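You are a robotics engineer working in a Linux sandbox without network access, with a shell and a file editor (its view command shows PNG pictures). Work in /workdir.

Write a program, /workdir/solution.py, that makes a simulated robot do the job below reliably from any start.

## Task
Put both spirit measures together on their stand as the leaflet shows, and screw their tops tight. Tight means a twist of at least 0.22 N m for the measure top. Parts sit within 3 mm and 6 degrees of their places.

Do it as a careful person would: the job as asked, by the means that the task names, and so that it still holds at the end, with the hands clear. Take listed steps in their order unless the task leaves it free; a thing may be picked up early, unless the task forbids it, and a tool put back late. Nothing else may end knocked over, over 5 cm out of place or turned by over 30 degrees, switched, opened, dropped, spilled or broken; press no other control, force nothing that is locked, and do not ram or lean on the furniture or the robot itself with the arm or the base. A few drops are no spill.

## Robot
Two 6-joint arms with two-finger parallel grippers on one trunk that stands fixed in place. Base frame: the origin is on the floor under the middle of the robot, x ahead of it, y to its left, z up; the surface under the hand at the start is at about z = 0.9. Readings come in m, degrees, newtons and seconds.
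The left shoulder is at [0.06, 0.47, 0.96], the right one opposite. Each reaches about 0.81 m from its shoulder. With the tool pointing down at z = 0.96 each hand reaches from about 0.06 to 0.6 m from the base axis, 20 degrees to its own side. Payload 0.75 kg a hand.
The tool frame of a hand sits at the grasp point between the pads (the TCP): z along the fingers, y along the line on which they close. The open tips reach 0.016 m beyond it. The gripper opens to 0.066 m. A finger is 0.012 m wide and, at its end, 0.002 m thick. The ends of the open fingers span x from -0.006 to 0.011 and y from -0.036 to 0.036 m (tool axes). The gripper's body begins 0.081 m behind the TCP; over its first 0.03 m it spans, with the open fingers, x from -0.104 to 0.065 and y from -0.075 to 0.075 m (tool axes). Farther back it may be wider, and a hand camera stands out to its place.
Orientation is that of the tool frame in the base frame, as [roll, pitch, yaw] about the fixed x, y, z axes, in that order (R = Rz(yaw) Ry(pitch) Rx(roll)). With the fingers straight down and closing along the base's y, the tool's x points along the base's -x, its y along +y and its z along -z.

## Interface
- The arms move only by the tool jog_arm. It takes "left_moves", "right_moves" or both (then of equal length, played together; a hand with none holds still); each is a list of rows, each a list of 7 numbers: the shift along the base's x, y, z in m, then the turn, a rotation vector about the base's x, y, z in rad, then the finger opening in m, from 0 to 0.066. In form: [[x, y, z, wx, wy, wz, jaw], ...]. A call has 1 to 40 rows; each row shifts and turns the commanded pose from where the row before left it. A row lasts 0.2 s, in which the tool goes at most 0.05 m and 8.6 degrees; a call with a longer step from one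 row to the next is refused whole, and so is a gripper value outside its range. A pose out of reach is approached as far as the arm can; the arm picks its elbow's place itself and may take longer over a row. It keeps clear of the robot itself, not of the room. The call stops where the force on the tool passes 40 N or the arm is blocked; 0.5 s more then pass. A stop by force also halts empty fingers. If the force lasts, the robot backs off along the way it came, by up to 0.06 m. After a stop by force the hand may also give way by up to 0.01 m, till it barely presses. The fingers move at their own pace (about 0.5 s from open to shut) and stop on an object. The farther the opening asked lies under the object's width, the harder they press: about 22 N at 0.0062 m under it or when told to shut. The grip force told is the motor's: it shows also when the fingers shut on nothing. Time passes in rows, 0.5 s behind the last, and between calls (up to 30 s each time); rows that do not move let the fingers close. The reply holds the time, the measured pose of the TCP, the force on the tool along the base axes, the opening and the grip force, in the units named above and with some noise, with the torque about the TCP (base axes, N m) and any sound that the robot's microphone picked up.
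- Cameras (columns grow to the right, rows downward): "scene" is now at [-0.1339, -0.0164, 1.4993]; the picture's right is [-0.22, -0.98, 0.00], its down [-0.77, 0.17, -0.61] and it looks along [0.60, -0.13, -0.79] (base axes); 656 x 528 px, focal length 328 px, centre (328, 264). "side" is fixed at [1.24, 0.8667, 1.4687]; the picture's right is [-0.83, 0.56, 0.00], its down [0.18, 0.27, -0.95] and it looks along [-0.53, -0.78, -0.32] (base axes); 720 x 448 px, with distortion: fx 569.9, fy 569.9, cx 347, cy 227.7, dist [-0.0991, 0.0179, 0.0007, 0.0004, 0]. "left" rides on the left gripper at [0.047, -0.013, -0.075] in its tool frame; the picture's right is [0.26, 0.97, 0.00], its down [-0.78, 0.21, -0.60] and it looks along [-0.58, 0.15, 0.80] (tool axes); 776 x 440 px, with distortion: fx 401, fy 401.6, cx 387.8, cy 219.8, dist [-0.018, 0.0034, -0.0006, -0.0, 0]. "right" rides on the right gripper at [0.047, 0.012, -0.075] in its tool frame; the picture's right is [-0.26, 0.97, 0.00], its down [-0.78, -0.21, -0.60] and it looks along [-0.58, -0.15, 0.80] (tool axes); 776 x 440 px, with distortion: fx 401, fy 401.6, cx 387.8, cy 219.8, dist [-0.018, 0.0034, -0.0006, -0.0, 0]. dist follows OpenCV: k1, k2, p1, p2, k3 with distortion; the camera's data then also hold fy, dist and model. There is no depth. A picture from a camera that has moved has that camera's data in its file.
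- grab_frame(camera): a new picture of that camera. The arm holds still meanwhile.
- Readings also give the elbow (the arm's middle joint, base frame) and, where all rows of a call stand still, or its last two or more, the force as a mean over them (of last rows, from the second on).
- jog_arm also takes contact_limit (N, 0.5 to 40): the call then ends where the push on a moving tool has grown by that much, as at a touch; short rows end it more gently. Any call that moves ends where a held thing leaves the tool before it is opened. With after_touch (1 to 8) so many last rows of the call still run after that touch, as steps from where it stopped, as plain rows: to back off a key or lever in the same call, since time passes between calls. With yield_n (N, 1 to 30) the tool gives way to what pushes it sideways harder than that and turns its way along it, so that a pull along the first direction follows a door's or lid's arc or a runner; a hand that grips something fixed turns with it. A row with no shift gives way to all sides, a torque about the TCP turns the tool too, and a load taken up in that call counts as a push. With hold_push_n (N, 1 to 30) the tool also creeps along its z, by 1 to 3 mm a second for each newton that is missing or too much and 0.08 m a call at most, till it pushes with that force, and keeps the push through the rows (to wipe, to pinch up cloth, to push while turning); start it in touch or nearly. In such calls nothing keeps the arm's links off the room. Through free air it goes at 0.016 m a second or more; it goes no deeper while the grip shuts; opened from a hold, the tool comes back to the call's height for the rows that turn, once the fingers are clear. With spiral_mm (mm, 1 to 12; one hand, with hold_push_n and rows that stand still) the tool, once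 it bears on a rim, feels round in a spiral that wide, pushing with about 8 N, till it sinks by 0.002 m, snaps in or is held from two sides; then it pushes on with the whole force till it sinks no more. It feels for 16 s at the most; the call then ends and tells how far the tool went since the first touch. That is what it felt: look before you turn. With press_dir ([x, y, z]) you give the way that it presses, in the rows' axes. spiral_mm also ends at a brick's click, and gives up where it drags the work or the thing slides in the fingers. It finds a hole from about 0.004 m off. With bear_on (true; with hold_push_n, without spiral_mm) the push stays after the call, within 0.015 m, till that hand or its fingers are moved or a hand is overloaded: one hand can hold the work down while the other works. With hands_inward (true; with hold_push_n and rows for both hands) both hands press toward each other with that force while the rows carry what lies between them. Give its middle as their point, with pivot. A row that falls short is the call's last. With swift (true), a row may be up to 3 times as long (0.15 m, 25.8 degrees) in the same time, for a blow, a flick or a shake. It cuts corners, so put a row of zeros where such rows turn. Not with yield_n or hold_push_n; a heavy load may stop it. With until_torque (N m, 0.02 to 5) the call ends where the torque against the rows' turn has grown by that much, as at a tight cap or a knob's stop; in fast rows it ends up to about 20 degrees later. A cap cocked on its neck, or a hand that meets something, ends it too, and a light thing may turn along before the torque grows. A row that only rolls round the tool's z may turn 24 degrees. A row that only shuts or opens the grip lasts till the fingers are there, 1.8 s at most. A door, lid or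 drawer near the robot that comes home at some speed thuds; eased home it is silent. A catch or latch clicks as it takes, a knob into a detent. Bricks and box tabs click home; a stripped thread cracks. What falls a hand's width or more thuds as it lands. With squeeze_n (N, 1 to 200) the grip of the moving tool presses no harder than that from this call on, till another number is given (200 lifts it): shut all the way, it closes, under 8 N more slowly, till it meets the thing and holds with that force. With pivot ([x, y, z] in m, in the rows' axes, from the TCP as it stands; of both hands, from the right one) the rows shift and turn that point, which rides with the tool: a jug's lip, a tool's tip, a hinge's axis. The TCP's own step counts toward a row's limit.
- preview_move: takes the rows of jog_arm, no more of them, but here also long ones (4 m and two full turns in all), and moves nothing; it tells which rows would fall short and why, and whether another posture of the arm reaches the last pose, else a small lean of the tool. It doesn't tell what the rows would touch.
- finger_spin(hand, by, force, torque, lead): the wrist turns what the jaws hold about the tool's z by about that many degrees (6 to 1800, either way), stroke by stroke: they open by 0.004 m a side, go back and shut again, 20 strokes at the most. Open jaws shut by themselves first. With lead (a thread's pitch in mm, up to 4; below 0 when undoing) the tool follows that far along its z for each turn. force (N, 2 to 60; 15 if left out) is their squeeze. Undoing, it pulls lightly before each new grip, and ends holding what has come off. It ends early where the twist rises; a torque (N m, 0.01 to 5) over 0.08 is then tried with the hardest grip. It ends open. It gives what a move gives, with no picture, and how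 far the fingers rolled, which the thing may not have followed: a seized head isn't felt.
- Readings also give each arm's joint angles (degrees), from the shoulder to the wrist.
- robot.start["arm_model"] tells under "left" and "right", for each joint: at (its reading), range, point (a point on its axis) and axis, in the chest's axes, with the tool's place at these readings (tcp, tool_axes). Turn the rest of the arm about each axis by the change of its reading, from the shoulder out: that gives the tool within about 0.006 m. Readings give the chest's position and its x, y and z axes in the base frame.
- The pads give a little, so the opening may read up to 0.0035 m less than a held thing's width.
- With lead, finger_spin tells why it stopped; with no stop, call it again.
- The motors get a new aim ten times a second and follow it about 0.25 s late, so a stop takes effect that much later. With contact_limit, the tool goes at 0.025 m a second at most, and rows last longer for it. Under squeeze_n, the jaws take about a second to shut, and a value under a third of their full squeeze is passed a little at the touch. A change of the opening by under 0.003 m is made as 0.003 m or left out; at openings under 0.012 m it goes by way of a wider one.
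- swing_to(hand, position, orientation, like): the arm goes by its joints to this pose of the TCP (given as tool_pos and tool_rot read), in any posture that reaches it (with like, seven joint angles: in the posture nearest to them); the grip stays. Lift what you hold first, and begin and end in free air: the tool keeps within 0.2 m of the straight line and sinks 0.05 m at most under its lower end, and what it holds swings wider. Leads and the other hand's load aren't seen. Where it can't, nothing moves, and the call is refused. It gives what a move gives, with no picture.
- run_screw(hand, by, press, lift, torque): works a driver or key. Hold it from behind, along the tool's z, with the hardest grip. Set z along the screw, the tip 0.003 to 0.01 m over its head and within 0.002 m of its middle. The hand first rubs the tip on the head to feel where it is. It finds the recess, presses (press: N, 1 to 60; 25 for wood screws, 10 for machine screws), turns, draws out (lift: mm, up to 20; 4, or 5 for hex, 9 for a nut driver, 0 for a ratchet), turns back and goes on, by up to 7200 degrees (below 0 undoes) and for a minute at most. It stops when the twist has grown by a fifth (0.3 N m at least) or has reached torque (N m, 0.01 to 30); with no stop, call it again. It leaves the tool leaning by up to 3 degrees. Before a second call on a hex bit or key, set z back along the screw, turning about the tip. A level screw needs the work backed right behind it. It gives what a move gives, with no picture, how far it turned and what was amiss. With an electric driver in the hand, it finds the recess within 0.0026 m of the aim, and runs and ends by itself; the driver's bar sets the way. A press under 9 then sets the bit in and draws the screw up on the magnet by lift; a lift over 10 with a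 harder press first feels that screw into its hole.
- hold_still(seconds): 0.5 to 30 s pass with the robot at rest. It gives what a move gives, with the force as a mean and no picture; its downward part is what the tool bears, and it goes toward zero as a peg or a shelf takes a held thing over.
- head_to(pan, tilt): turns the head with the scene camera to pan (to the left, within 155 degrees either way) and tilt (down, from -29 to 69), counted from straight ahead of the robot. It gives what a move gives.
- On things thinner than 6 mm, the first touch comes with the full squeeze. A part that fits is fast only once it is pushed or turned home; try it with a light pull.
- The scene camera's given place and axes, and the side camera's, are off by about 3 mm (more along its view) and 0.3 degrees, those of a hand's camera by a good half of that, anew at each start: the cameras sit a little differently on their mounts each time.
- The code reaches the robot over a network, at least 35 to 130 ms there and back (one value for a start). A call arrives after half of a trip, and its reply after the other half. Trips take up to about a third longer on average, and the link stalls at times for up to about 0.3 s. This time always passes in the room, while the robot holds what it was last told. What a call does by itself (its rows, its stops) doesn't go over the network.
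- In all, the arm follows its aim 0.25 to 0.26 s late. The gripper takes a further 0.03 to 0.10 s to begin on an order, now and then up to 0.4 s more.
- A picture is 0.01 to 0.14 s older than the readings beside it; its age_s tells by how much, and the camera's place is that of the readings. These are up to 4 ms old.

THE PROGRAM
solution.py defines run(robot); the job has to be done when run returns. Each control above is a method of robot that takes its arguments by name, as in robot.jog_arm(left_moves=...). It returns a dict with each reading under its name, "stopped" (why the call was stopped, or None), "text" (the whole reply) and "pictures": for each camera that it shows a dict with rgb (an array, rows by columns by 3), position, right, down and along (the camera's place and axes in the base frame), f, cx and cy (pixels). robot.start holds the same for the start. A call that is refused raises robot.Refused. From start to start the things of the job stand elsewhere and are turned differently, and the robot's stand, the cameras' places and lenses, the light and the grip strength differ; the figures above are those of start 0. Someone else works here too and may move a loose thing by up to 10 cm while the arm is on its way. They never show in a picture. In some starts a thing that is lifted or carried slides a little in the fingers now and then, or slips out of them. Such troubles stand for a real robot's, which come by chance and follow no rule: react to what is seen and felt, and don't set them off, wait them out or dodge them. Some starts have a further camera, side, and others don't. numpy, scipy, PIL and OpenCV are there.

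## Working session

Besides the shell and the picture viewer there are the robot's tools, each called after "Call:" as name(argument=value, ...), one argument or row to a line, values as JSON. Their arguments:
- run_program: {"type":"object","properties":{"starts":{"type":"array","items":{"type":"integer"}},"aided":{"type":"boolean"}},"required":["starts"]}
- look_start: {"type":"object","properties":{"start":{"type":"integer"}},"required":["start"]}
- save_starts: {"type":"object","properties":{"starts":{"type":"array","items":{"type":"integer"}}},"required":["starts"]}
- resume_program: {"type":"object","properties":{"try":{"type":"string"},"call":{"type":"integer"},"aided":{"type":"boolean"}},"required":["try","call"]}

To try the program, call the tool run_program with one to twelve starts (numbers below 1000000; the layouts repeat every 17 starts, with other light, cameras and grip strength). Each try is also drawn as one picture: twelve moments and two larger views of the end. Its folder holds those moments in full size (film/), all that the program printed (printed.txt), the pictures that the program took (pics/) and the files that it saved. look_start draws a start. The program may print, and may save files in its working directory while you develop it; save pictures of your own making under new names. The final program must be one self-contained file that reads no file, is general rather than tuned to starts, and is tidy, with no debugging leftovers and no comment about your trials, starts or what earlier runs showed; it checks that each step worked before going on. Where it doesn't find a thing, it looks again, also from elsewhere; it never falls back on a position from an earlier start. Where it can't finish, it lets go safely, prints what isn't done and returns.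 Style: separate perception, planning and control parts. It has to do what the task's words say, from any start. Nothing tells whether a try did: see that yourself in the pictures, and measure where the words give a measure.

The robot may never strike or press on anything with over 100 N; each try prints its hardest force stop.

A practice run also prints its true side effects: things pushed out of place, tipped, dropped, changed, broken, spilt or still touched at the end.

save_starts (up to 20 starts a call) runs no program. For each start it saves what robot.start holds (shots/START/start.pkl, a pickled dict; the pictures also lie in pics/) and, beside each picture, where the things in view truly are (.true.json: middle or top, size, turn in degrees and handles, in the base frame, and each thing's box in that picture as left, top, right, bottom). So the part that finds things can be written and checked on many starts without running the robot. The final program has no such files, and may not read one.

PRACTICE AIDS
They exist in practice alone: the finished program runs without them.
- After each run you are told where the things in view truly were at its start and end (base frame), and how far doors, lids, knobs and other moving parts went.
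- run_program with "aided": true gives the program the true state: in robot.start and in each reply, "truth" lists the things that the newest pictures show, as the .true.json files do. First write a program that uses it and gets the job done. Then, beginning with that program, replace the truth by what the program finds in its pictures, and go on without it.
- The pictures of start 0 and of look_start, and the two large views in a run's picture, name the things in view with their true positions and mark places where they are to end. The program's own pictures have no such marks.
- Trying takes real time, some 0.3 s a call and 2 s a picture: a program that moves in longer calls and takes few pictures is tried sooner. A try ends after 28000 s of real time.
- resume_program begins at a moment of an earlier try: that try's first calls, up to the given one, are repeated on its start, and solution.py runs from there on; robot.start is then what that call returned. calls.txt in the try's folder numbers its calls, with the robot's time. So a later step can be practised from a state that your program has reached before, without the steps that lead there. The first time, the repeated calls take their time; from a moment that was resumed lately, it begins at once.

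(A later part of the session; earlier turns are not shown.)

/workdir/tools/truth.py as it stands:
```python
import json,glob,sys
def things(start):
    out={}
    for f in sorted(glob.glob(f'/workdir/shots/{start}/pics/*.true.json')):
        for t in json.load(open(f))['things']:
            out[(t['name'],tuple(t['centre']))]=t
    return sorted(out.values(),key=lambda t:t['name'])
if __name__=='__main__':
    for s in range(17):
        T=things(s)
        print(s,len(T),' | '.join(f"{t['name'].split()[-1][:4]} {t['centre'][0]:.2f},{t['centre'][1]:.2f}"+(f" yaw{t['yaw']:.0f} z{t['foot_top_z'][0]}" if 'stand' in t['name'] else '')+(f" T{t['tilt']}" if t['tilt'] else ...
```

View /workdir/view/a.png

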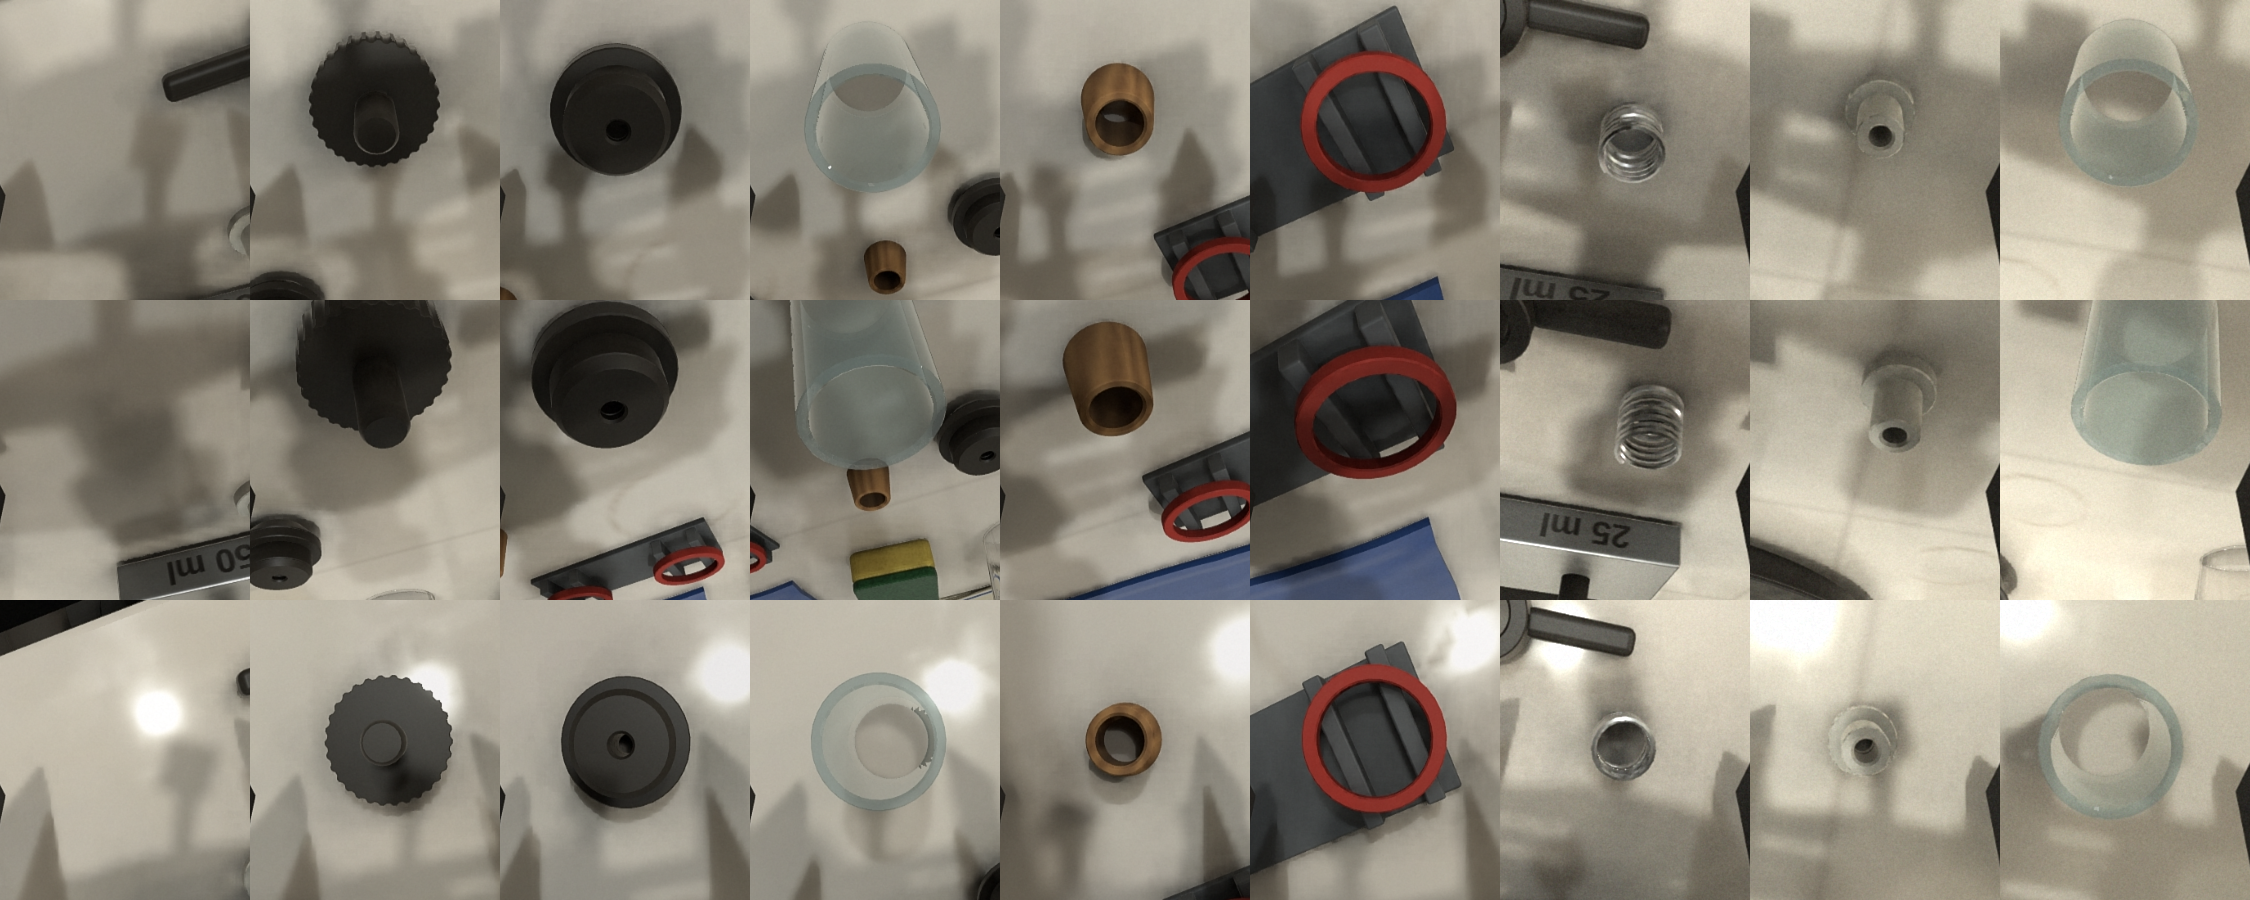

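View /workdir/view/b.png

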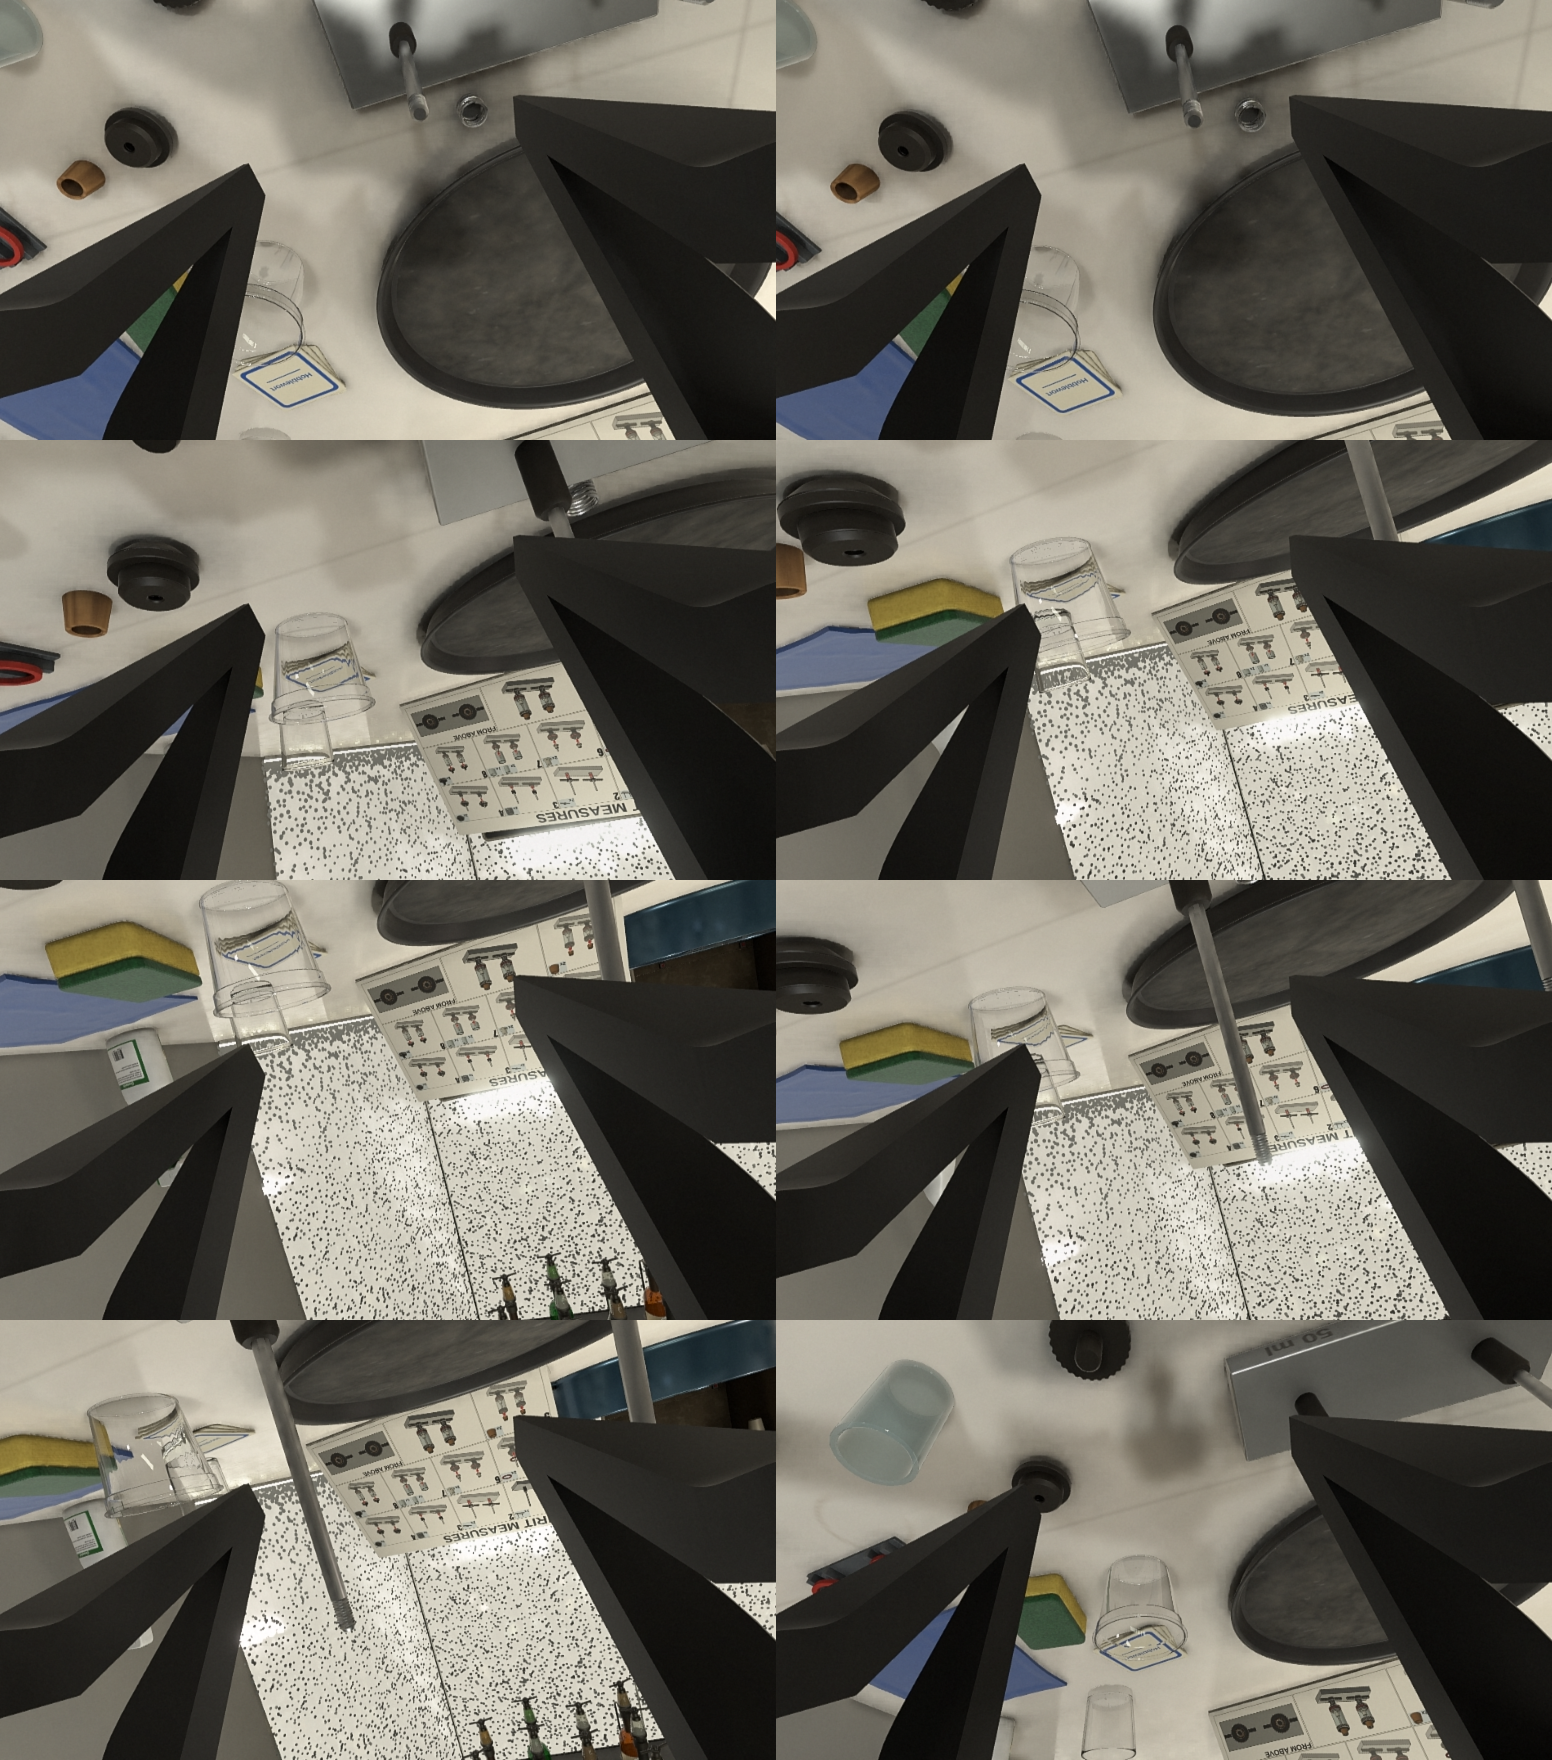

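```bash
cd /workdir; python3 -c "
import sys; sys.path.insert(0,'tools')
from truth import things
import numpy as np
for s in range(17):
    T=things(s); st=[t for t in T if 'stand' in t['name']][0]
    c=np.array(st['centre'][:2]);a=np.radians(st['yaw']);u=np.array([np.cos(a),np.sin(a)])
    if u[1]>0:u=-u
    o=[]
    for p in (c+.05*u,c-.05*u): o+=['R %.3f L %.3f |'%(np.linalg.norm(p-[.06,-.47]),np.linalg.norm(p-[.06,.47]))]
    print(s,st['yaw'],*o,'minx %.2f'%min(t['centre'][0] for t in T),'max part dist %.2f'%max(min(np.hypot(t['centre'][0]-.06,abs(t['centre'][1])-.47),1) for t in T if t is not st), 'min %.2f'%min(np.hypot(t['centre'][0]-.06,abs(t['centre'][1])-.47) for t in T if t is not st))
"
cat > tools/dev.py <<'E'
import numpy as np, time, os, sys, pickle
from scipy.spatial.transform import Rotation as Rot
def pose(r,h): return np.array(r[h+'_tool_pos']),Rot.from_euler('xyz',r[h+'_tool_rot'],degrees=True)
LOG=[]
D=Rot.from_euler('xyz',[180,0,180],degrees=True)
Z=lambda a:Rot.from_euler('z',a,degrees=True)
Y=lambda a:Rot.from_euler('y',a,degrees=True)
def say(*a): print(*a,file=open('log.txt','a'))
class A:
    def __init__(s,robot,h):
        s.robot=robot;s.h=h;s.p,s.R=pose(robot.start,h);s.jaw=robot.start[h+'_finger_gap'];s.r=robot.start
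    def go(s,p,R=None,jaw=None,extra=1,step=.03,**kw):
        R=s.R if R is None else R
        jaw=s.jaw=min(.066,s.jaw if jaw is None else jaw)
        d=np.array(p)-s.p; w=(R*s.R.inv()).as_rotvec()
        n=int(max(np.linalg.norm(d)/step,np.linalg.norm(w)/0.13))+1
        rows=[list(d/n)+list(w/n)+[jaw]]*n+[[0]*6+[jaw]]*extra
        s.r=r=s.robot.jog_arm(**{s.h+'_moves':rows},**kw)
        s.p=np.array(p,float);s.R=R
        q,Q=pose(r,s.h)
        say(f"{s.h} {np.round(s.p,4)} err {np.round((q-s.p)*1000,1)} {np.round(np.degrees((Q*R.inv()).as_rotvec()),1)} F {r[s.h+'_wrist_force']} gap {r[s.h+'_finger_gap']} {r[s.h+'_grasp_force']} {r['stopped']}",[l for l in r['text'].split('\n') if 'reach' in l or 'sound' in l])
    def shot(s,tag=''):
        g=s.robot.grab_frame(camera=s.h)
        LOG.append(dict(tag=tag,hand=s.h,reading=s.r,pic=g['pictures'][s.h],cmd=(s.p,s.R.as_matrix()),truth=g.get('truth')))
        return g
def save(): pickle.dump(LOG,open('log.pkl','wb'))
E
cat > solution.py <<'E'
import sys; sys.path.insert(0,'/workdir/tools')
from dev import *
def run(robot):
    a=A(robot,'right');l=A(robot,'left')
    l.go((.2,.4,1.15),D)
    a.go((.37,-.16,1.08),D,jaw=0)
    a.go((.395,-.15,1.0),D);a.shot()
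    a.go((.395,-.15,.928),D);a.shot()
    for y in (-.14,-.13,-.12,-.11,-.10,-.09,-.08):
        a.go((.395,y,.928),step=.004,extra=2)
        if a.r['stopped']: break
    a.shot()
    a.go((.39,-.16,.94));a.go((.37,-.16,1.08))
    save()
E
```

```text
0 -90.0 R 0.514 L 0.644 | R 0.594 L 0.561 | minx 0.27 max part dist 0.58 min 0.24
1 -93.0 R 0.604 L 0.563 | R 0.691 L 0.492 | minx 0.31 max part dist 0.56 min 0.28
2 -91.0 R 0.502 L 0.656 | R 0.582 L 0.574 | minx 0.27 max part dist 0.50 min 0.27
3 -82.0 R 0.703 L 0.680 | R 0.766 L 0.607 | minx 0.42 max part dist 0.61 min 0.38
4 101.0 R 0.560 L 0.604 | R 0.630 L 0.514 | minx 0.25 max part dist 0.52 min 0.19
5 -95.0 R 0.551 L 0.682 | R 0.630 L 0.609 | minx 0.33 max part dist 0.54 min 0.29
6 -86.0 R 0.587 L 0.562 | R 0.668 L 0.480 | minx 0.27 max part dist 0.50 min 0.22
7 -91.0 R 0.530 L 0.641 | R 0.610 L 0.560 | minx 0.28 max part dist 0.48 min 0.22
8 93.0 R 0.538 L 0.653 | R 0.613 L 0.570 | minx 0.28 max part dist 0.53 min 0.25
9 -97.0 R 0.547 L 0.587 | R 0.636 L 0.514 | minx 0.28 max part dist 0.61 min 0.23
10 -77.0 R 0.546 L 0.576 | R 0.619 L 0.483 | minx 0.26 max part dist 0.61 min 0.26
11 -90.0 R 0.569 L 0.665 | R 0.645 L 0.588 | minx 0.30 max part dist 0.52 min 0.30
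12 -92.0 R 0.607 L 0.570 | R 0.692 L 0.498 | minx 0.27 max part dist 0.51 min 0.26
13 -88.0 R 0.622 L 0.553 | R 0.705 L 0.478 | minx 0.27 max part dist 0.53 min 0.27
14 -91.0 R 0.542 L 0.617 | R 0.625 L 0.537 | minx 0.27 max part dist 0.48 min 0.21
15 77.0 R 0.672 L 0.543 | R 0.766 L 0.496 | minx 0.31 max part dist 0.57 min 0.33
16 -95.0 R 0.521 L 0.611 | R 0.608 L 0.533 | minx 0.28 max part dist 0.50 min 0.24
```

Call:
run_program(
  starts=[0],
)

```text
start 0: the program ran to its end; ended at 17 s after 13 calls; force stops 1, the hardest at 40 N; side effects: none; picture: runs/008_start0/film.png
truly, at the start (base frame, m): measure stand middle [0.395, -0.03, 0.976], turned -90.0 degrees; push bar middle [0.273, -0.088, 0.906], turned 91.0 degrees; spring middle [0.292, 0.034, 0.909], turned -45.0 degrees; valve body middle [0.406, -0.276, 0.913], turned 10.0 degrees; seal ring middle [0.446, -0.445, 0.915], turned -83.0 degrees; plunger middle [0.331, -0.056, 0.91], turned -19.0 degrees; short chamber middle [0.373, 0.24, 0.921], turned -84.0 degrees; cork collar middle [0.421, -0.34, 0.91], turned 56.0 degrees; push bar middle [0.295, 0.147, 0.906], turned 103.0 degrees; spring middle [0.458, -0.049, 0.909], turned 164.0 degrees; valve body middle [0.299, -0.445, 0.913], turned 28.0 degrees; seal ring middle [0.455, -0.52, 0.915], turned -83.0 degrees; plunger middle [0.375, 0.136, 0.91], turned 156.0 degrees; tall chamber middle [0.318, -0.314, 0.934], turned -174.0 degrees; cork collar middle [0.373, -0.537, 0.91], turned 13.0 degrees; measure top middle [0.321, -0.196, 0.918], turned 18.0 degrees
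truly, at the end (base frame, m): measure stand middle [0.405, -0.014, 0.976], turned -88.0 degrees; push bar middle [0.273, -0.088, 0.906], turned 91.0 degrees; spring middle [0.292, 0.034, 0.909], turned -45.0 degrees; valve body middle [0.406, -0.276, 0.913], turned 10.0 degrees; seal ring middle [0.446, -0.445, 0.915], turned -83.0 degrees; plunger middle [0.331, -0.056, 0.91], turned -19.0 degrees; short chamber middle [0.373, 0.24, 0.921], turned -84.0 degrees; cork collar middle [0.421, -0.34, 0.91], turned 56.0 degrees; push bar middle [0.295, 0.147, 0.906], turned 103.0 degrees; spring middle [0.458, -0.049, 0.909], turned 164.0 degrees; valve body middle [0.299, -0.445, 0.913], turned 28.0 degrees; seal ring middle [0.455, -0.52, 0.915], turned -83.0 degrees; plunger middle [0.375, 0.136, 0.91], turned 156.0 degrees; tall chamber middle [0.318, -0.314, 0.934], turned -174.0 degrees; cork collar middle [0.373, -0.537, 0.91], turned 13.0 degrees; measure top middle [0.321, -0.196, 0.918], turned 18.0 degrees
```

```bash
cd /workdir; cat runs/008*/log.txt
```

```text
left [0.2  0.4  1.15] err [2.3 0.9 8. ] [-0.8 -0.2  0.2] F [3.1, -1.4, 4.2] gap 0.066 0.1 None []
right [ 0.37 -0.16  1.08] err [-3.5 -3.   1.6] [-0.2  0.1  0. ] F [-7.0, -7.1, -4.4] gap 0.0 15.7 None []
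right [ 0.395 -0.15   1.   ] err [-1.7 -1.2  6. ] [ 0.5 -0.5  0. ] F [1.1, 1.7, 3.6] gap 0.0 16.1 None []
right [ 0.395 -0.15   0.928] err [ 0.9  5.4 36.9] [ 4.1 -2.9  1.7] F [-3.1, -5.8, 34.2] gap 0.0 16.1 None []
right [ 0.395 -0.14   0.928] err [ 1.1 -3.6 37. ] [ 3.5 -3.   1.5] F [-15.0, -22.9, 21.4] gap 0.0 16.2 None []
right [ 0.395 -0.13   0.928] err [ 4.9 -7.7 37.2] [ 3.3 -3.2  0.8] F [-14.8, -27.6, 20.3] gap 0.0 16.1 None []
right [ 0.395 -0.12   0.928] err [  7.  -10.9  37.2] [ 3.2 -3.1  0.1] F [-14.1, -27.8, 19.2] gap 0.0 15.3 None []
right [ 0.395 -0.11   0.928] err [  9.8 -14.6  37.5] [ 3.1 -3.1 -0.1] F [4.7, 5.8, 3.4] gap 0.0 0.1 stopped in row 4 (right hand): the force on the tool passed its limit at 40 N (the readings are from after the stop); the commanded pose is now the measured one []
right [ 0.39 -0.16  0.94] err [  9.9 -15.   30. ] [ 2.3 -2.4 -0.2] F [7.6, 7.2, 0.9] gap 0.0 0.0 None []
right [ 0.37 -0.16  1.08] err [ 12.5 -15.   31.8] [ 2.6 -2.7 -0.1] F [-2.1, -3.6, -5.0] gap 0.0 0.1 None []
```

```bash
cd /workdir; cat > solution.py <<'E'
import sys; sys.path.insert(0,'/workdir/tools')
from dev import *
def run(robot):
    a=A(robot,'right');l=A(robot,'left')
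    l.go((.2,.4,1.15),D)
    a.go((.37,-.12,1.09),D,jaw=.05)
    a.go((.388,-.083,1.08),D);a.shot()
    a.go((.392,-.082,1.00),D);a.shot()
    def f():
        r=robot.hold_still(seconds=1);say('  hold',r['right_wrist_force'],r['right_torque'],r['right_tool_pos'],r['right_tool_rot'])
    a.go(a.p+[0,0,.004]);f();a.go(a.p+[0,0,-.004]);f()
    a.go(a.p,jaw=0,extra=4);g=a.shot();say(g['truth'][0])
    for i in range(3):
        a.go(a.p+[0,-.01,0],step=.004);f()
    g=a.shot();say(g['truth'][0])
    for i in range(5):
        a.go(a.p+[0,0,.008],step=.004);f();g=a.shot();say(g['truth'][0])
    robot.grab_frame(camera='side')
    a.go(a.p+[0,0,-.008],step=.004);f()
    a.go(a.p+[0,-.035,0],step=.004);f()
    a.go(a.p+[0,0,-.032],step=.004);f()
    a.go(a.p,jaw=.05,extra=3)
    a.go(a.p+[0,0,.09]);a.shot()
    save()
E
```

```text
(no output)
```

Call:
run_program(
  starts=[0],
  aided=true,
)

```text
start 0: the program ran to its end; ended at 53 s after 44 calls; force stops 0; side effects: none; picture: runs/009_start0/film.png
truly, at the start (base frame, m): measure stand middle [0.395, -0.03, 0.976], turned -90.0 degrees; push bar middle [0.273, -0.088, 0.906], turned 91.0 degrees; spring middle [0.292, 0.034, 0.909], turned -45.0 degrees; valve body middle [0.406, -0.276, 0.913], turned 10.0 degrees; seal ring middle [0.446, -0.445, 0.915], turned -83.0 degrees; plunger middle [0.331, -0.056, 0.91], turned -19.0 degrees; short chamber middle [0.373, 0.24, 0.921], turned -84.0 degrees; cork collar middle [0.421, -0.34, 0.91], turned 56.0 degrees; push bar middle [0.295, 0.147, 0.906], turned 103.0 degrees; spring middle [0.458, -0.049, 0.909], turned 164.0 degrees; valve body middle [0.299, -0.445, 0.913], turned 28.0 degrees; seal ring middle [0.455, -0.52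, 0.915], turned -83.0 degrees; plunger middle [0.375, 0.136, 0.91], turned 156.0 degrees; tall chamber middle [0.318, -0.314, 0.934], turned -174.0 degrees; cork collar middle [0.373, -0.537, 0.91], turned 13.0 degrees; measure top middle [0.321, -0.196, 0.918], turned 18.0 degrees
truly, at the end (base frame, m): measure stand middle [0.395, -0.089, 0.976], turned -92.0 degrees; push bar middle [0.273, -0.088, 0.906], turned 91.0 degrees; spring middle [0.292, 0.034, 0.909], turned -45.0 degrees; valve body middle [0.406, -0.276, 0.913], turned 10.0 degrees; seal ring middle [0.446, -0.445, 0.915], turned -83.0 degrees; plunger middle [0.331, -0.056, 0.91], turned -19.0 degrees; short chamber middle [0.373, 0.24, 0.921], turned -84.0 degrees; cork collar middle [0.421, -0.34, 0.91], turned 56.0 degrees; push bar middle [0.295, 0.147, 0.906], turned 103.0 degrees; spring middle [0.458, -0.049, 0.909], turned 164.0 degrees; valve body middle [0.299, -0.445, 0.913], turned 28.0 degrees; seal ring middle [0.455, -0.52, 0.915], turned -83.0 degrees; plunger middle [0.375, 0.136, 0.91], turned 156.0 degrees; tall chamber middle [0.318, -0.314, 0.934], turned -174.0 degrees; cork collar middle [0.373, -0.537, 0.91], turned 13.0 degrees; measure top middle [0.321, -0.196, 0.918], turned 18.0 degrees
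```

```bash
cd /workdir; cat runs/009*/log.txt
```

```text
left [0.2  0.4  1.15] err [2.3 0.9 8. ] [-0.8 -0.2  0.2] F [3.1, -1.4, 4.2] gap 0.066 0.1 None []
right [ 0.37 -0.12  1.09] err [-2.1 -1.7  1.2] [ 0.3 -0.   0. ] F [-8.3, -9.4, -6.9] gap 0.0499 0.1 None []
right [ 0.388 -0.083  1.08 ] err [-0.1 -2.3  1.2] [ 0.3 -0.   0. ] F [-8.5, -11.1, -7.8] gap 0.0499 0.0 None []
right [ 0.392 -0.082  1.   ] err [ -0.9   0.2 -16. ] [-1.2  1.3 -0.1] F [8.6, 10.6, 2.7] gap 0.0499 0.0 None []
right [ 0.392 -0.082  1.004] err [ -1.4  -0.7 -19.4] [-1.3  1.4 -0.1] F [-0.8, -0.9, -3.9] gap 0.0499 0.0 None []
  hold [-0.3, -0.2, -4.3] [0.11, -0.15, -0.01] [0.3906, -0.0824, 0.9856] [-178.7, -1.3, 179.9]
right [ 0.392 -0.082  1.   ] err [ -0.7   0.1 -14.6] [-1.   1.2  0. ] F [8.5, 10.4, 2.6] gap 0.0499 0.1 None []
  hold [8.1, 8.4, 1.6] [-0.17, 0.1, 0.03] [0.3912, -0.0821, 0.9854] [-179.0, -1.2, 179.9]
right [ 0.392 -0.082  1.   ] err [ -1.1   0.9 -15.5] [-0.8  1.2  0. ] F [8.7, 11.6, 0.4] gap 0.0042 22.1 None []
{'name': 'measure stand', 'centre': [0.395, -0.03, 0.976], 'size': [0.19, 0.07, 0.152], 'yaw': -90.0, 'tilt': 0, 'foot_top_z': [0.9, 1.052]}
right [ 0.392 -0.092  1.   ] err [ -3.4   8.  -15.5] [-0.3  0.8  0.7] F [12.9, 21.1, 1.9] gap 0.0042 22.1 None []
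  hold [11.0, 17.7, 1.9] [-0.07, 0.17, 0.03] [0.3884, -0.0843, 0.9845] [-179.7, -0.8, -179.3]
right [ 0.392 -0.102  1.   ] err [ -6.3  11.  -15.5] [-0.1  1.1  1. ] F [12.0, 21.2, 2.6] gap 0.0042 22.2 None []
  hold [9.4, 19.8, 0.0] [-0.15, 0.12, 0.04] [0.3855, -0.0914, 0.9845] [-179.9, -1.1, -179.0]
right [ 0.392 -0.112  1.   ] err [ -8.4  12.1 -15.4] [0.1 1.3 1.3] F [9.4, 21.3, 1.4] gap 0.0042 22.4 None []
  hold [7.8, 20.7, 0.8] [-0.15, 0.11, 0.06] [0.3835, -0.1003, 0.9847] [179.9, -1.3, -178.7]
{'name': 'measure stand', 'centre': [0.39, -0.049, 0.976], 'size': [0.19, 0.07, 0.152], 'yaw': -93.0, 'tilt': 0, 'foot_top_z': [0.9, 1.052]}
right [ 0.392 -0.112  1.008] err [ -6.    2.2 -22.8] [-1.5  2.   0.6] F [-5.5, -2.2, -19.2] gap 0.0042 21.8 None []
  hold [-5.6, -1.5, -18.4] [0.18, -0.06, 0.01] [0.3861, -0.1099, 0.9855] [-178.5, -2.0, -179.4]
{'name': 'measure stand', 'centre': [0.392, -0.059, 0.976], 'size': [0.19, 0.07, 0.152], 'yaw': -92.0, 'tilt': 0, 'foot_top_z': [0.9, 1.053]}
right [ 0.392 -0.112  1.016] err [ -5.4   1.7 -23. ] [-1.6  1.9  0.6] F [-7.6, -4.2, -20.9] gap 0.0042 21.5 None []
  hold [-6.2, -3.9, -19.1] [0.09, -0.09, 0.03] [0.3868, -0.1102, 0.9934] [-178.4, -1.9, -179.4]
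{'name': 'measure stand', 'centre': [0.392, -0.06, 0.981], 'size': [0.19, 0.07, 0.152], 'yaw': -91.0, 'tilt': 3, 'foot_top_z': [0.9, 1.063]}
right [ 0.392 -0.112  1.024] err [ -4.7  -0.1 -22.9] [-2.   1.9  0.5] F [-7.6, -6.6, -23.1] gap 0.0044 22.0 None []
  hold [-7.1, -6.2, -21.8] [-0.32, -0.03, 0.06] [0.3878, -0.1124, 1.0013] [-178.0, -1.9, -179.6]
{'name': 'measure stand', 'centre': [0.393, -0.063, 0.986], 'size': [0.19, 0.07, 0.152], 'yaw': -91.0, 'tilt': 7, 'foot_top_z': [0.899, 1.072]}
right [ 0.392 -0.112  1.032] err [ -2.7  -3.6 -24.3] [-2.7  1.9  0. ] F [-11.0, -11.6, -25.5] gap 0.0044 21.8 None []
  hold [-11.3, -11.6, -26.9] [-0.74, -0.04, -0.03] [0.3893, -0.1158, 1.0081] [-177.3, -2.0, 180.0]
{'name': 'measure stand', 'centre': [0.394, -0.066, 0.992], 'size': [0.19, 0.07, 0.152], 'yaw': -91.0, 'tilt': 8, 'foot_top_z': [0.904, 1.08]}
right [ 0.392 -0.112  1.04 ] err [ -1.8  -3.5 -23.8] [-2.7  1.9 -0.1] F [-10.8, -11.8, -26.6] gap 0.0044 22.5 None []
  hold [-10.4, -11.6, -25.5] [-0.78, 0.01, -0.02] [0.3904, -0.1153, 1.0163] [-177.3, -1.9, 179.9]
{'name': 'measure stand', 'centre': [0.396, -0.066, 1.0], 'size': [0.19, 0.07, 0.152], 'yaw': -91.0, 'tilt': 7, 'foot_top_z': [0.912, 1.088]}
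right [ 0.392 -0.112  1.032] err [ -0.4  -2.6 -21.4] [-2.5  1.7 -0.1] F [2.0, 2.8, -16.6] gap 0.0044 22.4 None []
  hold [2.7, 1.3, -16.4] [-1.08, 0.27, -0.01] [0.3914, -0.1144, 1.0097] [-177.4, -1.8, 179.9]
right [ 0.392 -0.147  1.032] err [ -1.3  10.8 -46.3] [-3.   3.9  0.7] F [20.5, 26.2, -3.6] gap 0.0042 22.1 None []
  hold [16.3, 22.8, -6.8] [-0.03, 0.05, 0.01] [0.3905, -0.1367, 0.9857] [-177.1, -4.0, -179.4]
right [ 0.392 -0.147  1.   ] err [ -3.3   6.7 -14. ] [-0.5  1.5  0.6] F [8.3, 13.8, 0.1] gap 0.0042 22.3 None []
  hold [8.7, 15.0, -2.0] [-0.17, 0.19, 0.02] [0.3886, -0.1403, 0.986] [-179.6, -1.4, -179.4]
right [ 0.392 -0.147  1.   ] err [ -0.5   1.2 -12.7] [-0.5  1.3  0. ] F [6.9, 7.8, 0.8] gap 0.0502 0.1 None []
right [ 0.392 -0.147  1.09 ] err [-2.6 -1.1  0.1] [0.6 0.1 0.2] F [-7.8, -8.3, -7.5] gap 0.0502 0.0 None []
```

```bash
cd /workdir; cat > solution.py <<'E'
import sys; sys.path.insert(0,'/workdir/tools')
from dev import *
def run(robot):
    t0=time.time();say('t0',t0)
    rng=np.random.default_rng(1)
    a=A(robot,'right');l=A(robot,'left')
    pv=robot.preview_move(right_moves=[[0,0,0,0,0,0,.066]]);say(pv)
    l.go((.15,.3,1.15),D);a.go((.15,-.3,1.15),D)
    l.go((-.02,.25,1.15),Z(-30)*D);a.go((-.02,-.25,1.15),Z(30)*D)
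    for pan,tilt in ((0,48),(-35,45),(25,48)):
        r=robot.head_to(pan=pan,tilt=tilt);g=robot.grab_frame(camera='scene')
        LOG.append(dict(tag='scene',hand='scene',reading=r,pic=g['pictures']['scene'],truth=g.get('truth')))
    a.go((.15,-.3,1.15),D)
    base=np.array((.22,-.27,1.06));R0=Z(20)*D
    for ax in range(6):
        for sg in (1,-1):
            if ax<3: a.go(base+sg*.025*np.eye(3)[ax],R0)
            else: a.go(base,Rot.from_rotvec(sg*.2*np.eye(3)[ax-3])*R0)
            a.go(base,R0,step=.01);a.shot('rep%d%+d'%(ax,sg))
    for (x,y,z,yaw,tilt) in [(.2,-.45,1.05,0,0),(.2,-.55,1.08,10,0),(.3,-.45,1.04,40,0),(.35,-.55,1.04,80,0),(.5,-.45,1.05,110,0),(.4,-.25,1.05,-70,0),(.25,-.3,1.08,-40,10),(.3,-.2,1.1,45,0),(.25,-.1,1.1,10,0),(.22,-.05,1.1,-20,0),(.3,-.15,1.1,60,-15),(.35,-.25,1.1,20,20),(.3,-.35,1.03,20,-20),(.2,-.3,1.1,0,0)]:
        a.go((x,y,z),Z(yaw)*Y(-tilt)*D);a.shot('grid')
    a.go((-.02,-.25,1.15),Z(30)*D)
    for (x,y,z,yaw,tilt) in [(.15,.3,1.1,-10,0),(.2,.2,1.06,0,0),(.25,.3,1.05,-50,0),(.35,.35,1.07,-90,0),(.22,.1,1.1,-20,0),(.2,.03,1.1,10,0),(.3,.2,1.1,-60,-15),(.3,.25,1.1,-50,15)]:
        l.go((x,y,z),Z(yaw)*Y(-tilt)*D);l.shot('grid')
    save();say('t1',time.time(),time.time()-t0)
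E
```

```text
(no output)
```

Call:
run_program(
  starts=[0,2,7,14],
  aided=true,
)

```text
start 0: the program ran to its end; ended at 100 s after 93 calls; force stops 0; side effects: none; picture: runs/010_start0/film.png
truly, at the start (base frame, m): measure stand middle [0.395, -0.03, 0.976], turned -90.0 degrees; push bar middle [0.273, -0.088, 0.906], turned 91.0 degrees; spring middle [0.292, 0.034, 0.909], turned -45.0 degrees; valve body middle [0.406, -0.276, 0.913], turned 10.0 degrees; seal ring middle [0.446, -0.445, 0.915], turned -83.0 degrees; plunger middle [0.331, -0.056, 0.91], turned -19.0 degrees; short chamber middle [0.373, 0.24, 0.921], turned -84.0 degrees; cork collar middle [0.421, -0.34, 0.91], turned 56.0 degrees; push bar middle [0.295, 0.147, 0.906], turned 103.0 degrees; spring middle [0.458, -0.049, 0.909], turned 164.0 degrees; valve body middle [0.299, -0.445, 0.913], turned 28.0 degrees; seal ring middle [0.455, -0.52, 0.915], turned -83.0 degrees; plunger middle [0.375, 0.136, 0.91], turned 156.0 degrees; tall chamber middle [0.318, -0.314, 0.934], turned -174.0 degrees; cork collar middle [0.373, -0.537, 0.91], turned 13.0 degrees; measure top middle [0.321, -0.196, 0.918], turned 18.0 degrees
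truly, at the end (base frame, m): measure stand middle [0.395, -0.03, 0.976], turned -90.0 degrees; push bar middle [0.273, -0.088, 0.906], turned 91.0 degrees; spring middle [0.292, 0.034, 0.909], turned -45.0 degrees; valve body middle [0.406, -0.276, 0.913], turned 10.0 degrees; seal ring middle [0.446, -0.445, 0.915], turned -83.0 degrees; plunger middle [0.331, -0.056, 0.91], turned -19.0 degrees; short chamber middle [0.373, 0.24, 0.921], turned -84.0 degrees; cork collar middle [0.421, -0.34, 0.91], turned 56.0 degrees; push bar middle [0.295, 0.147, 0.906], turned 103.0 degrees; spring middle [0.458, -0.049, 0.909], turned 164.0 degrees; valve body middle [0.299, -0.445, 0.913], turned 28.0 degrees; seal ring middle [0.455, -0.52, 0.915], turned -83.0 degrees; plunger middle [0.375, 0.136, 0.91], turned 156.0 degrees; tall chamber middle [0.318, -0.314, 0.934], turned -174.0 degrees; cork collar middle [0.373, -0.537, 0.91], turned 13.0 degrees; measure top middle [0.321, -0.196, 0.918], turned 18.0 degrees

start 2: the program ran to its end; ended at 98 s after 93 calls; force stops 0; side effects: none; picture: runs/010_start2/film.png
truly, at the start (base frame, m): measure stand middle [0.395, -0.045, 0.976], turned -91.0 degrees; push bar middle [0.283, 0.136, 0.906], turned -87.0 degrees; spring middle [0.272, 0.224, 0.909], turned -25.0 degrees; valve body middle [0.289, -0.119, 0.913], turned 124.0 degrees; seal ring middle [0.392, -0.407, 0.915], turned -98.0 degrees; plunger middle [0.415, 0.317, 0.91], turned 98.0 degrees; short chamber middle [0.364, 0.113, 0.921], turned 38.0 degrees; cork collar middle [0.476, -0.493, 0.91], turned 11.0 degrees; push bar middle [0.346, 0.231, 0.906], turned 144.0 degrees; spring middle [0.31, 0.038, 0.909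], turned -104.0 degrees; valve body middle [0.333, -0.215, 0.913], turned 150.0 degrees; seal ring middle [0.381, -0.482, 0.915], turned -98.0 degrees; plunger middle [0.415, 0.401, 0.91], turned 81.0 degrees; tall chamber middle [0.451, -0.306, 0.934], turned -97.0 degrees; cork collar middle [0.275, -0.239, 0.91], turned 97.0 degrees; measure top middle [0.297, -0.344, 0.918], turned 135.0 degrees
truly, at the end (base frame, m): measure stand middle [0.395, -0.045, 0.976], turned -91.0 degrees; push bar middle [0.283, 0.136, 0.906], turned -87.0 degrees; spring middle [0.272, 0.224, 0.909], turned -25.0 degrees; valve body middle [0.289, -0.119, 0.913], turned 124.0 degrees; seal ring middle [0.392, -0.407, 0.915], turned -98.0 degrees; plunger middle [0.415, 0.317, 0.91], turned 98.0 degrees; short chamber middle [0.364, 0.113, 0.921], turned 38.0 degrees; cork collar middle [0.476, -0.493, 0.91], turned 11.0 degrees; push bar middle [0.346, 0.231, 0.906], turned 144.0 degrees; spring middle [0.31, 0.038, 0.909], turned -104.0 degrees; valve body middle [0.333, -0.215, 0.913], turned 150.0 degrees; seal ring middle [0.381, -0.482, 0.915], turned -98.0 degrees; plunger middle [0.415, 0.401, 0.91], turned 81.0 degrees; tall chamber middle [0.451, -0.306, 0.934], turned -97.0 degrees; cork collar middle [0.275, -0.239, 0.91], turned 97.0 degrees; measure top middle [0.297, -0.344, 0.918], turned 135.0 degrees

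start 7: the program ran to its end; ended at 104 s after 93 calls; force stops 0; side effects: none; picture: runs/010_start7/film.png
truly, at the start (base frame, m): measure stand middle [0.407, -0.019, 0.976], turned -91.0 degrees; push bar middle [0.387, 0.135, 0.906], turned -166.0 degrees; spring middle [0.448, 0.189, 0.909], turned 46.0 degrees; valve body middle [0.382, -0.418, 0.913], turned -172.0 degrees; seal ring middle [0.473, -0.437, 0.915], turned -83.0 degrees; plunger middle [0.279, 0.325, 0.91], turned 152.0 degrees; short chamber middle [0.392, 0.355, 0.921], turned 40.0 degrees; cork collar middle [0.284, -0.354, 0.91], turned 48.0 degrees; push bar middle [0.309, -0.08, 0.906], turned -43.0 degrees; spring middle [0.313, 0.182, 0.909], turned 78.0 degrees; valve body middle [0.403, -0.218, 0.913], turned 13.0 degrees; seal ring middle [0.482, -0.511, 0.915], turned -83.0 degrees; plunger middle [0.386, 0.238, 0.91], turned -18.0 degrees; tall chamber middle [0.286, -0.556, 0.934], turned 17.0 degrees; cork collar middle [0.277, -0.442, 0.91], turned -160.0 degrees; measure top middle [0.435, -0.302, 0.918], turned -129.0 degrees
truly, at the end (base frame, m): measure stand middle [0.407, -0.019, 0.976], turned -91.0 degrees; push bar middle [0.387, 0.135, 0.906], turned -166.0 degrees; spring middle [0.448, 0.189, 0.909], turned 46.0 degrees; valve body middle [0.382, -0.418, 0.913], turned -172.0 degrees; seal ring middle [0.473, -0.437, 0.915], turned -83.0 degrees; plunger middle [0.279, 0.325, 0.91], turned 152.0 degrees; short chamber middle [0.392, 0.355, 0.921], turned 40.0 degrees; cork collar middle [0.284, -0.354, 0.91], turned 48.0 degrees; push bar middle [0.309, -0.08, 0.906], turned -43.0 degrees; spring middle [0.313, 0.182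, 0.909], turned 78.0 degrees; valve body middle [0.403, -0.218, 0.913], turned 13.0 degrees; seal ring middle [0.482, -0.511, 0.915], turned -83.0 degrees; plunger middle [0.386, 0.238, 0.91], turned -18.0 degrees; tall chamber middle [0.286, -0.556, 0.934], turned 17.0 degrees; cork collar middle [0.277, -0.442, 0.91], turned -160.0 degrees; measure top middle [0.435, -0.302, 0.918], turned -129.0 degrees

start 14: the program ran to its end; ended at 98 s after 93 calls; force stops 0; side effects: none; picture: runs/010_start14/film.png
truly, at the start (base frame, m): measure stand middle [0.399, 0.004, 0.976], turned -91.0 degrees; push bar middle [0.321, -0.201, 0.906], turned -127.0 degrees; spring middle [0.378, 0.166, 0.909], turned -145.0 degrees; valve body middle [0.427, -0.17, 0.913], turned 131.0 degrees; seal ring middle [0.42, -0.46, 0.915], turned -77.0 degrees; plunger middle [0.306, 0.27, 0.91], turned -141.0 degrees; short chamber middle [0.382, 0.235, 0.921], turned -170.0 degrees; cork collar middle [0.388, -0.623, 0.91], turned 71.0 degrees; push bar middle [0.297, 0.055, 0.906], turned -30.0 degrees; spring middle [0.281, 0.176, 0.909], turned -139.0 degrees; valve body middle [0.323, -0.346, 0.913], turned -8.0 degrees; seal ring middle [0.437, -0.533, 0.915], turned -77.0 degrees; plunger middle [0.422, 0.161, 0.91], turned 4.0 degrees; tall chamber middle [0.343, -0.48, 0.934], turned 161.0 degrees; cork collar middle [0.267, -0.493, 0.91], turned 9.0 degrees; measure top middle [0.408, -0.269, 0.918], turned 139.0 degrees
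truly, at the end (base frame, m): measure stand middle [0.399, 0.004, 0.976], turned -91.0 degrees; push bar middle [0.321, -0.201, 0.906], turned -127.0 degrees; spring middle [0.378, 0.166, 0.909], turned -145.0 degrees; valve body middle [0.427, -0.17, 0.913], turned 131.0 degrees; seal ring middle [0.42, -0.46, 0.915], turned -77.0 degrees; plunger middle [0.306, 0.27, 0.91], turned -141.0 degrees; short chamber middle [0.382, 0.235, 0.921], turned -170.0 degrees; cork collar middle [0.388, -0.623, 0.91], turned 71.0 degrees; push bar middle [0.297, 0.055, 0.906], turned -30.0 degrees; spring middle [0.281, 0.176, 0.909], turned -139.0 degrees; valve body middle [0.323, -0.346, 0.913], turned -8.0 degrees; seal ring middle [0.437, -0.533, 0.915], turned -77.0 degrees; plunger middle [0.422, 0.161, 0.91], turned 4.0 degrees; tall chamber middle [0.343, -0.48, 0.934], turned 161.0 degrees; cork collar middle [0.267, -0.493, 0.91], turned 9.0 degrees; measure top middle [0.408, -0.269, 0.918], turned 139.0 degrees
```

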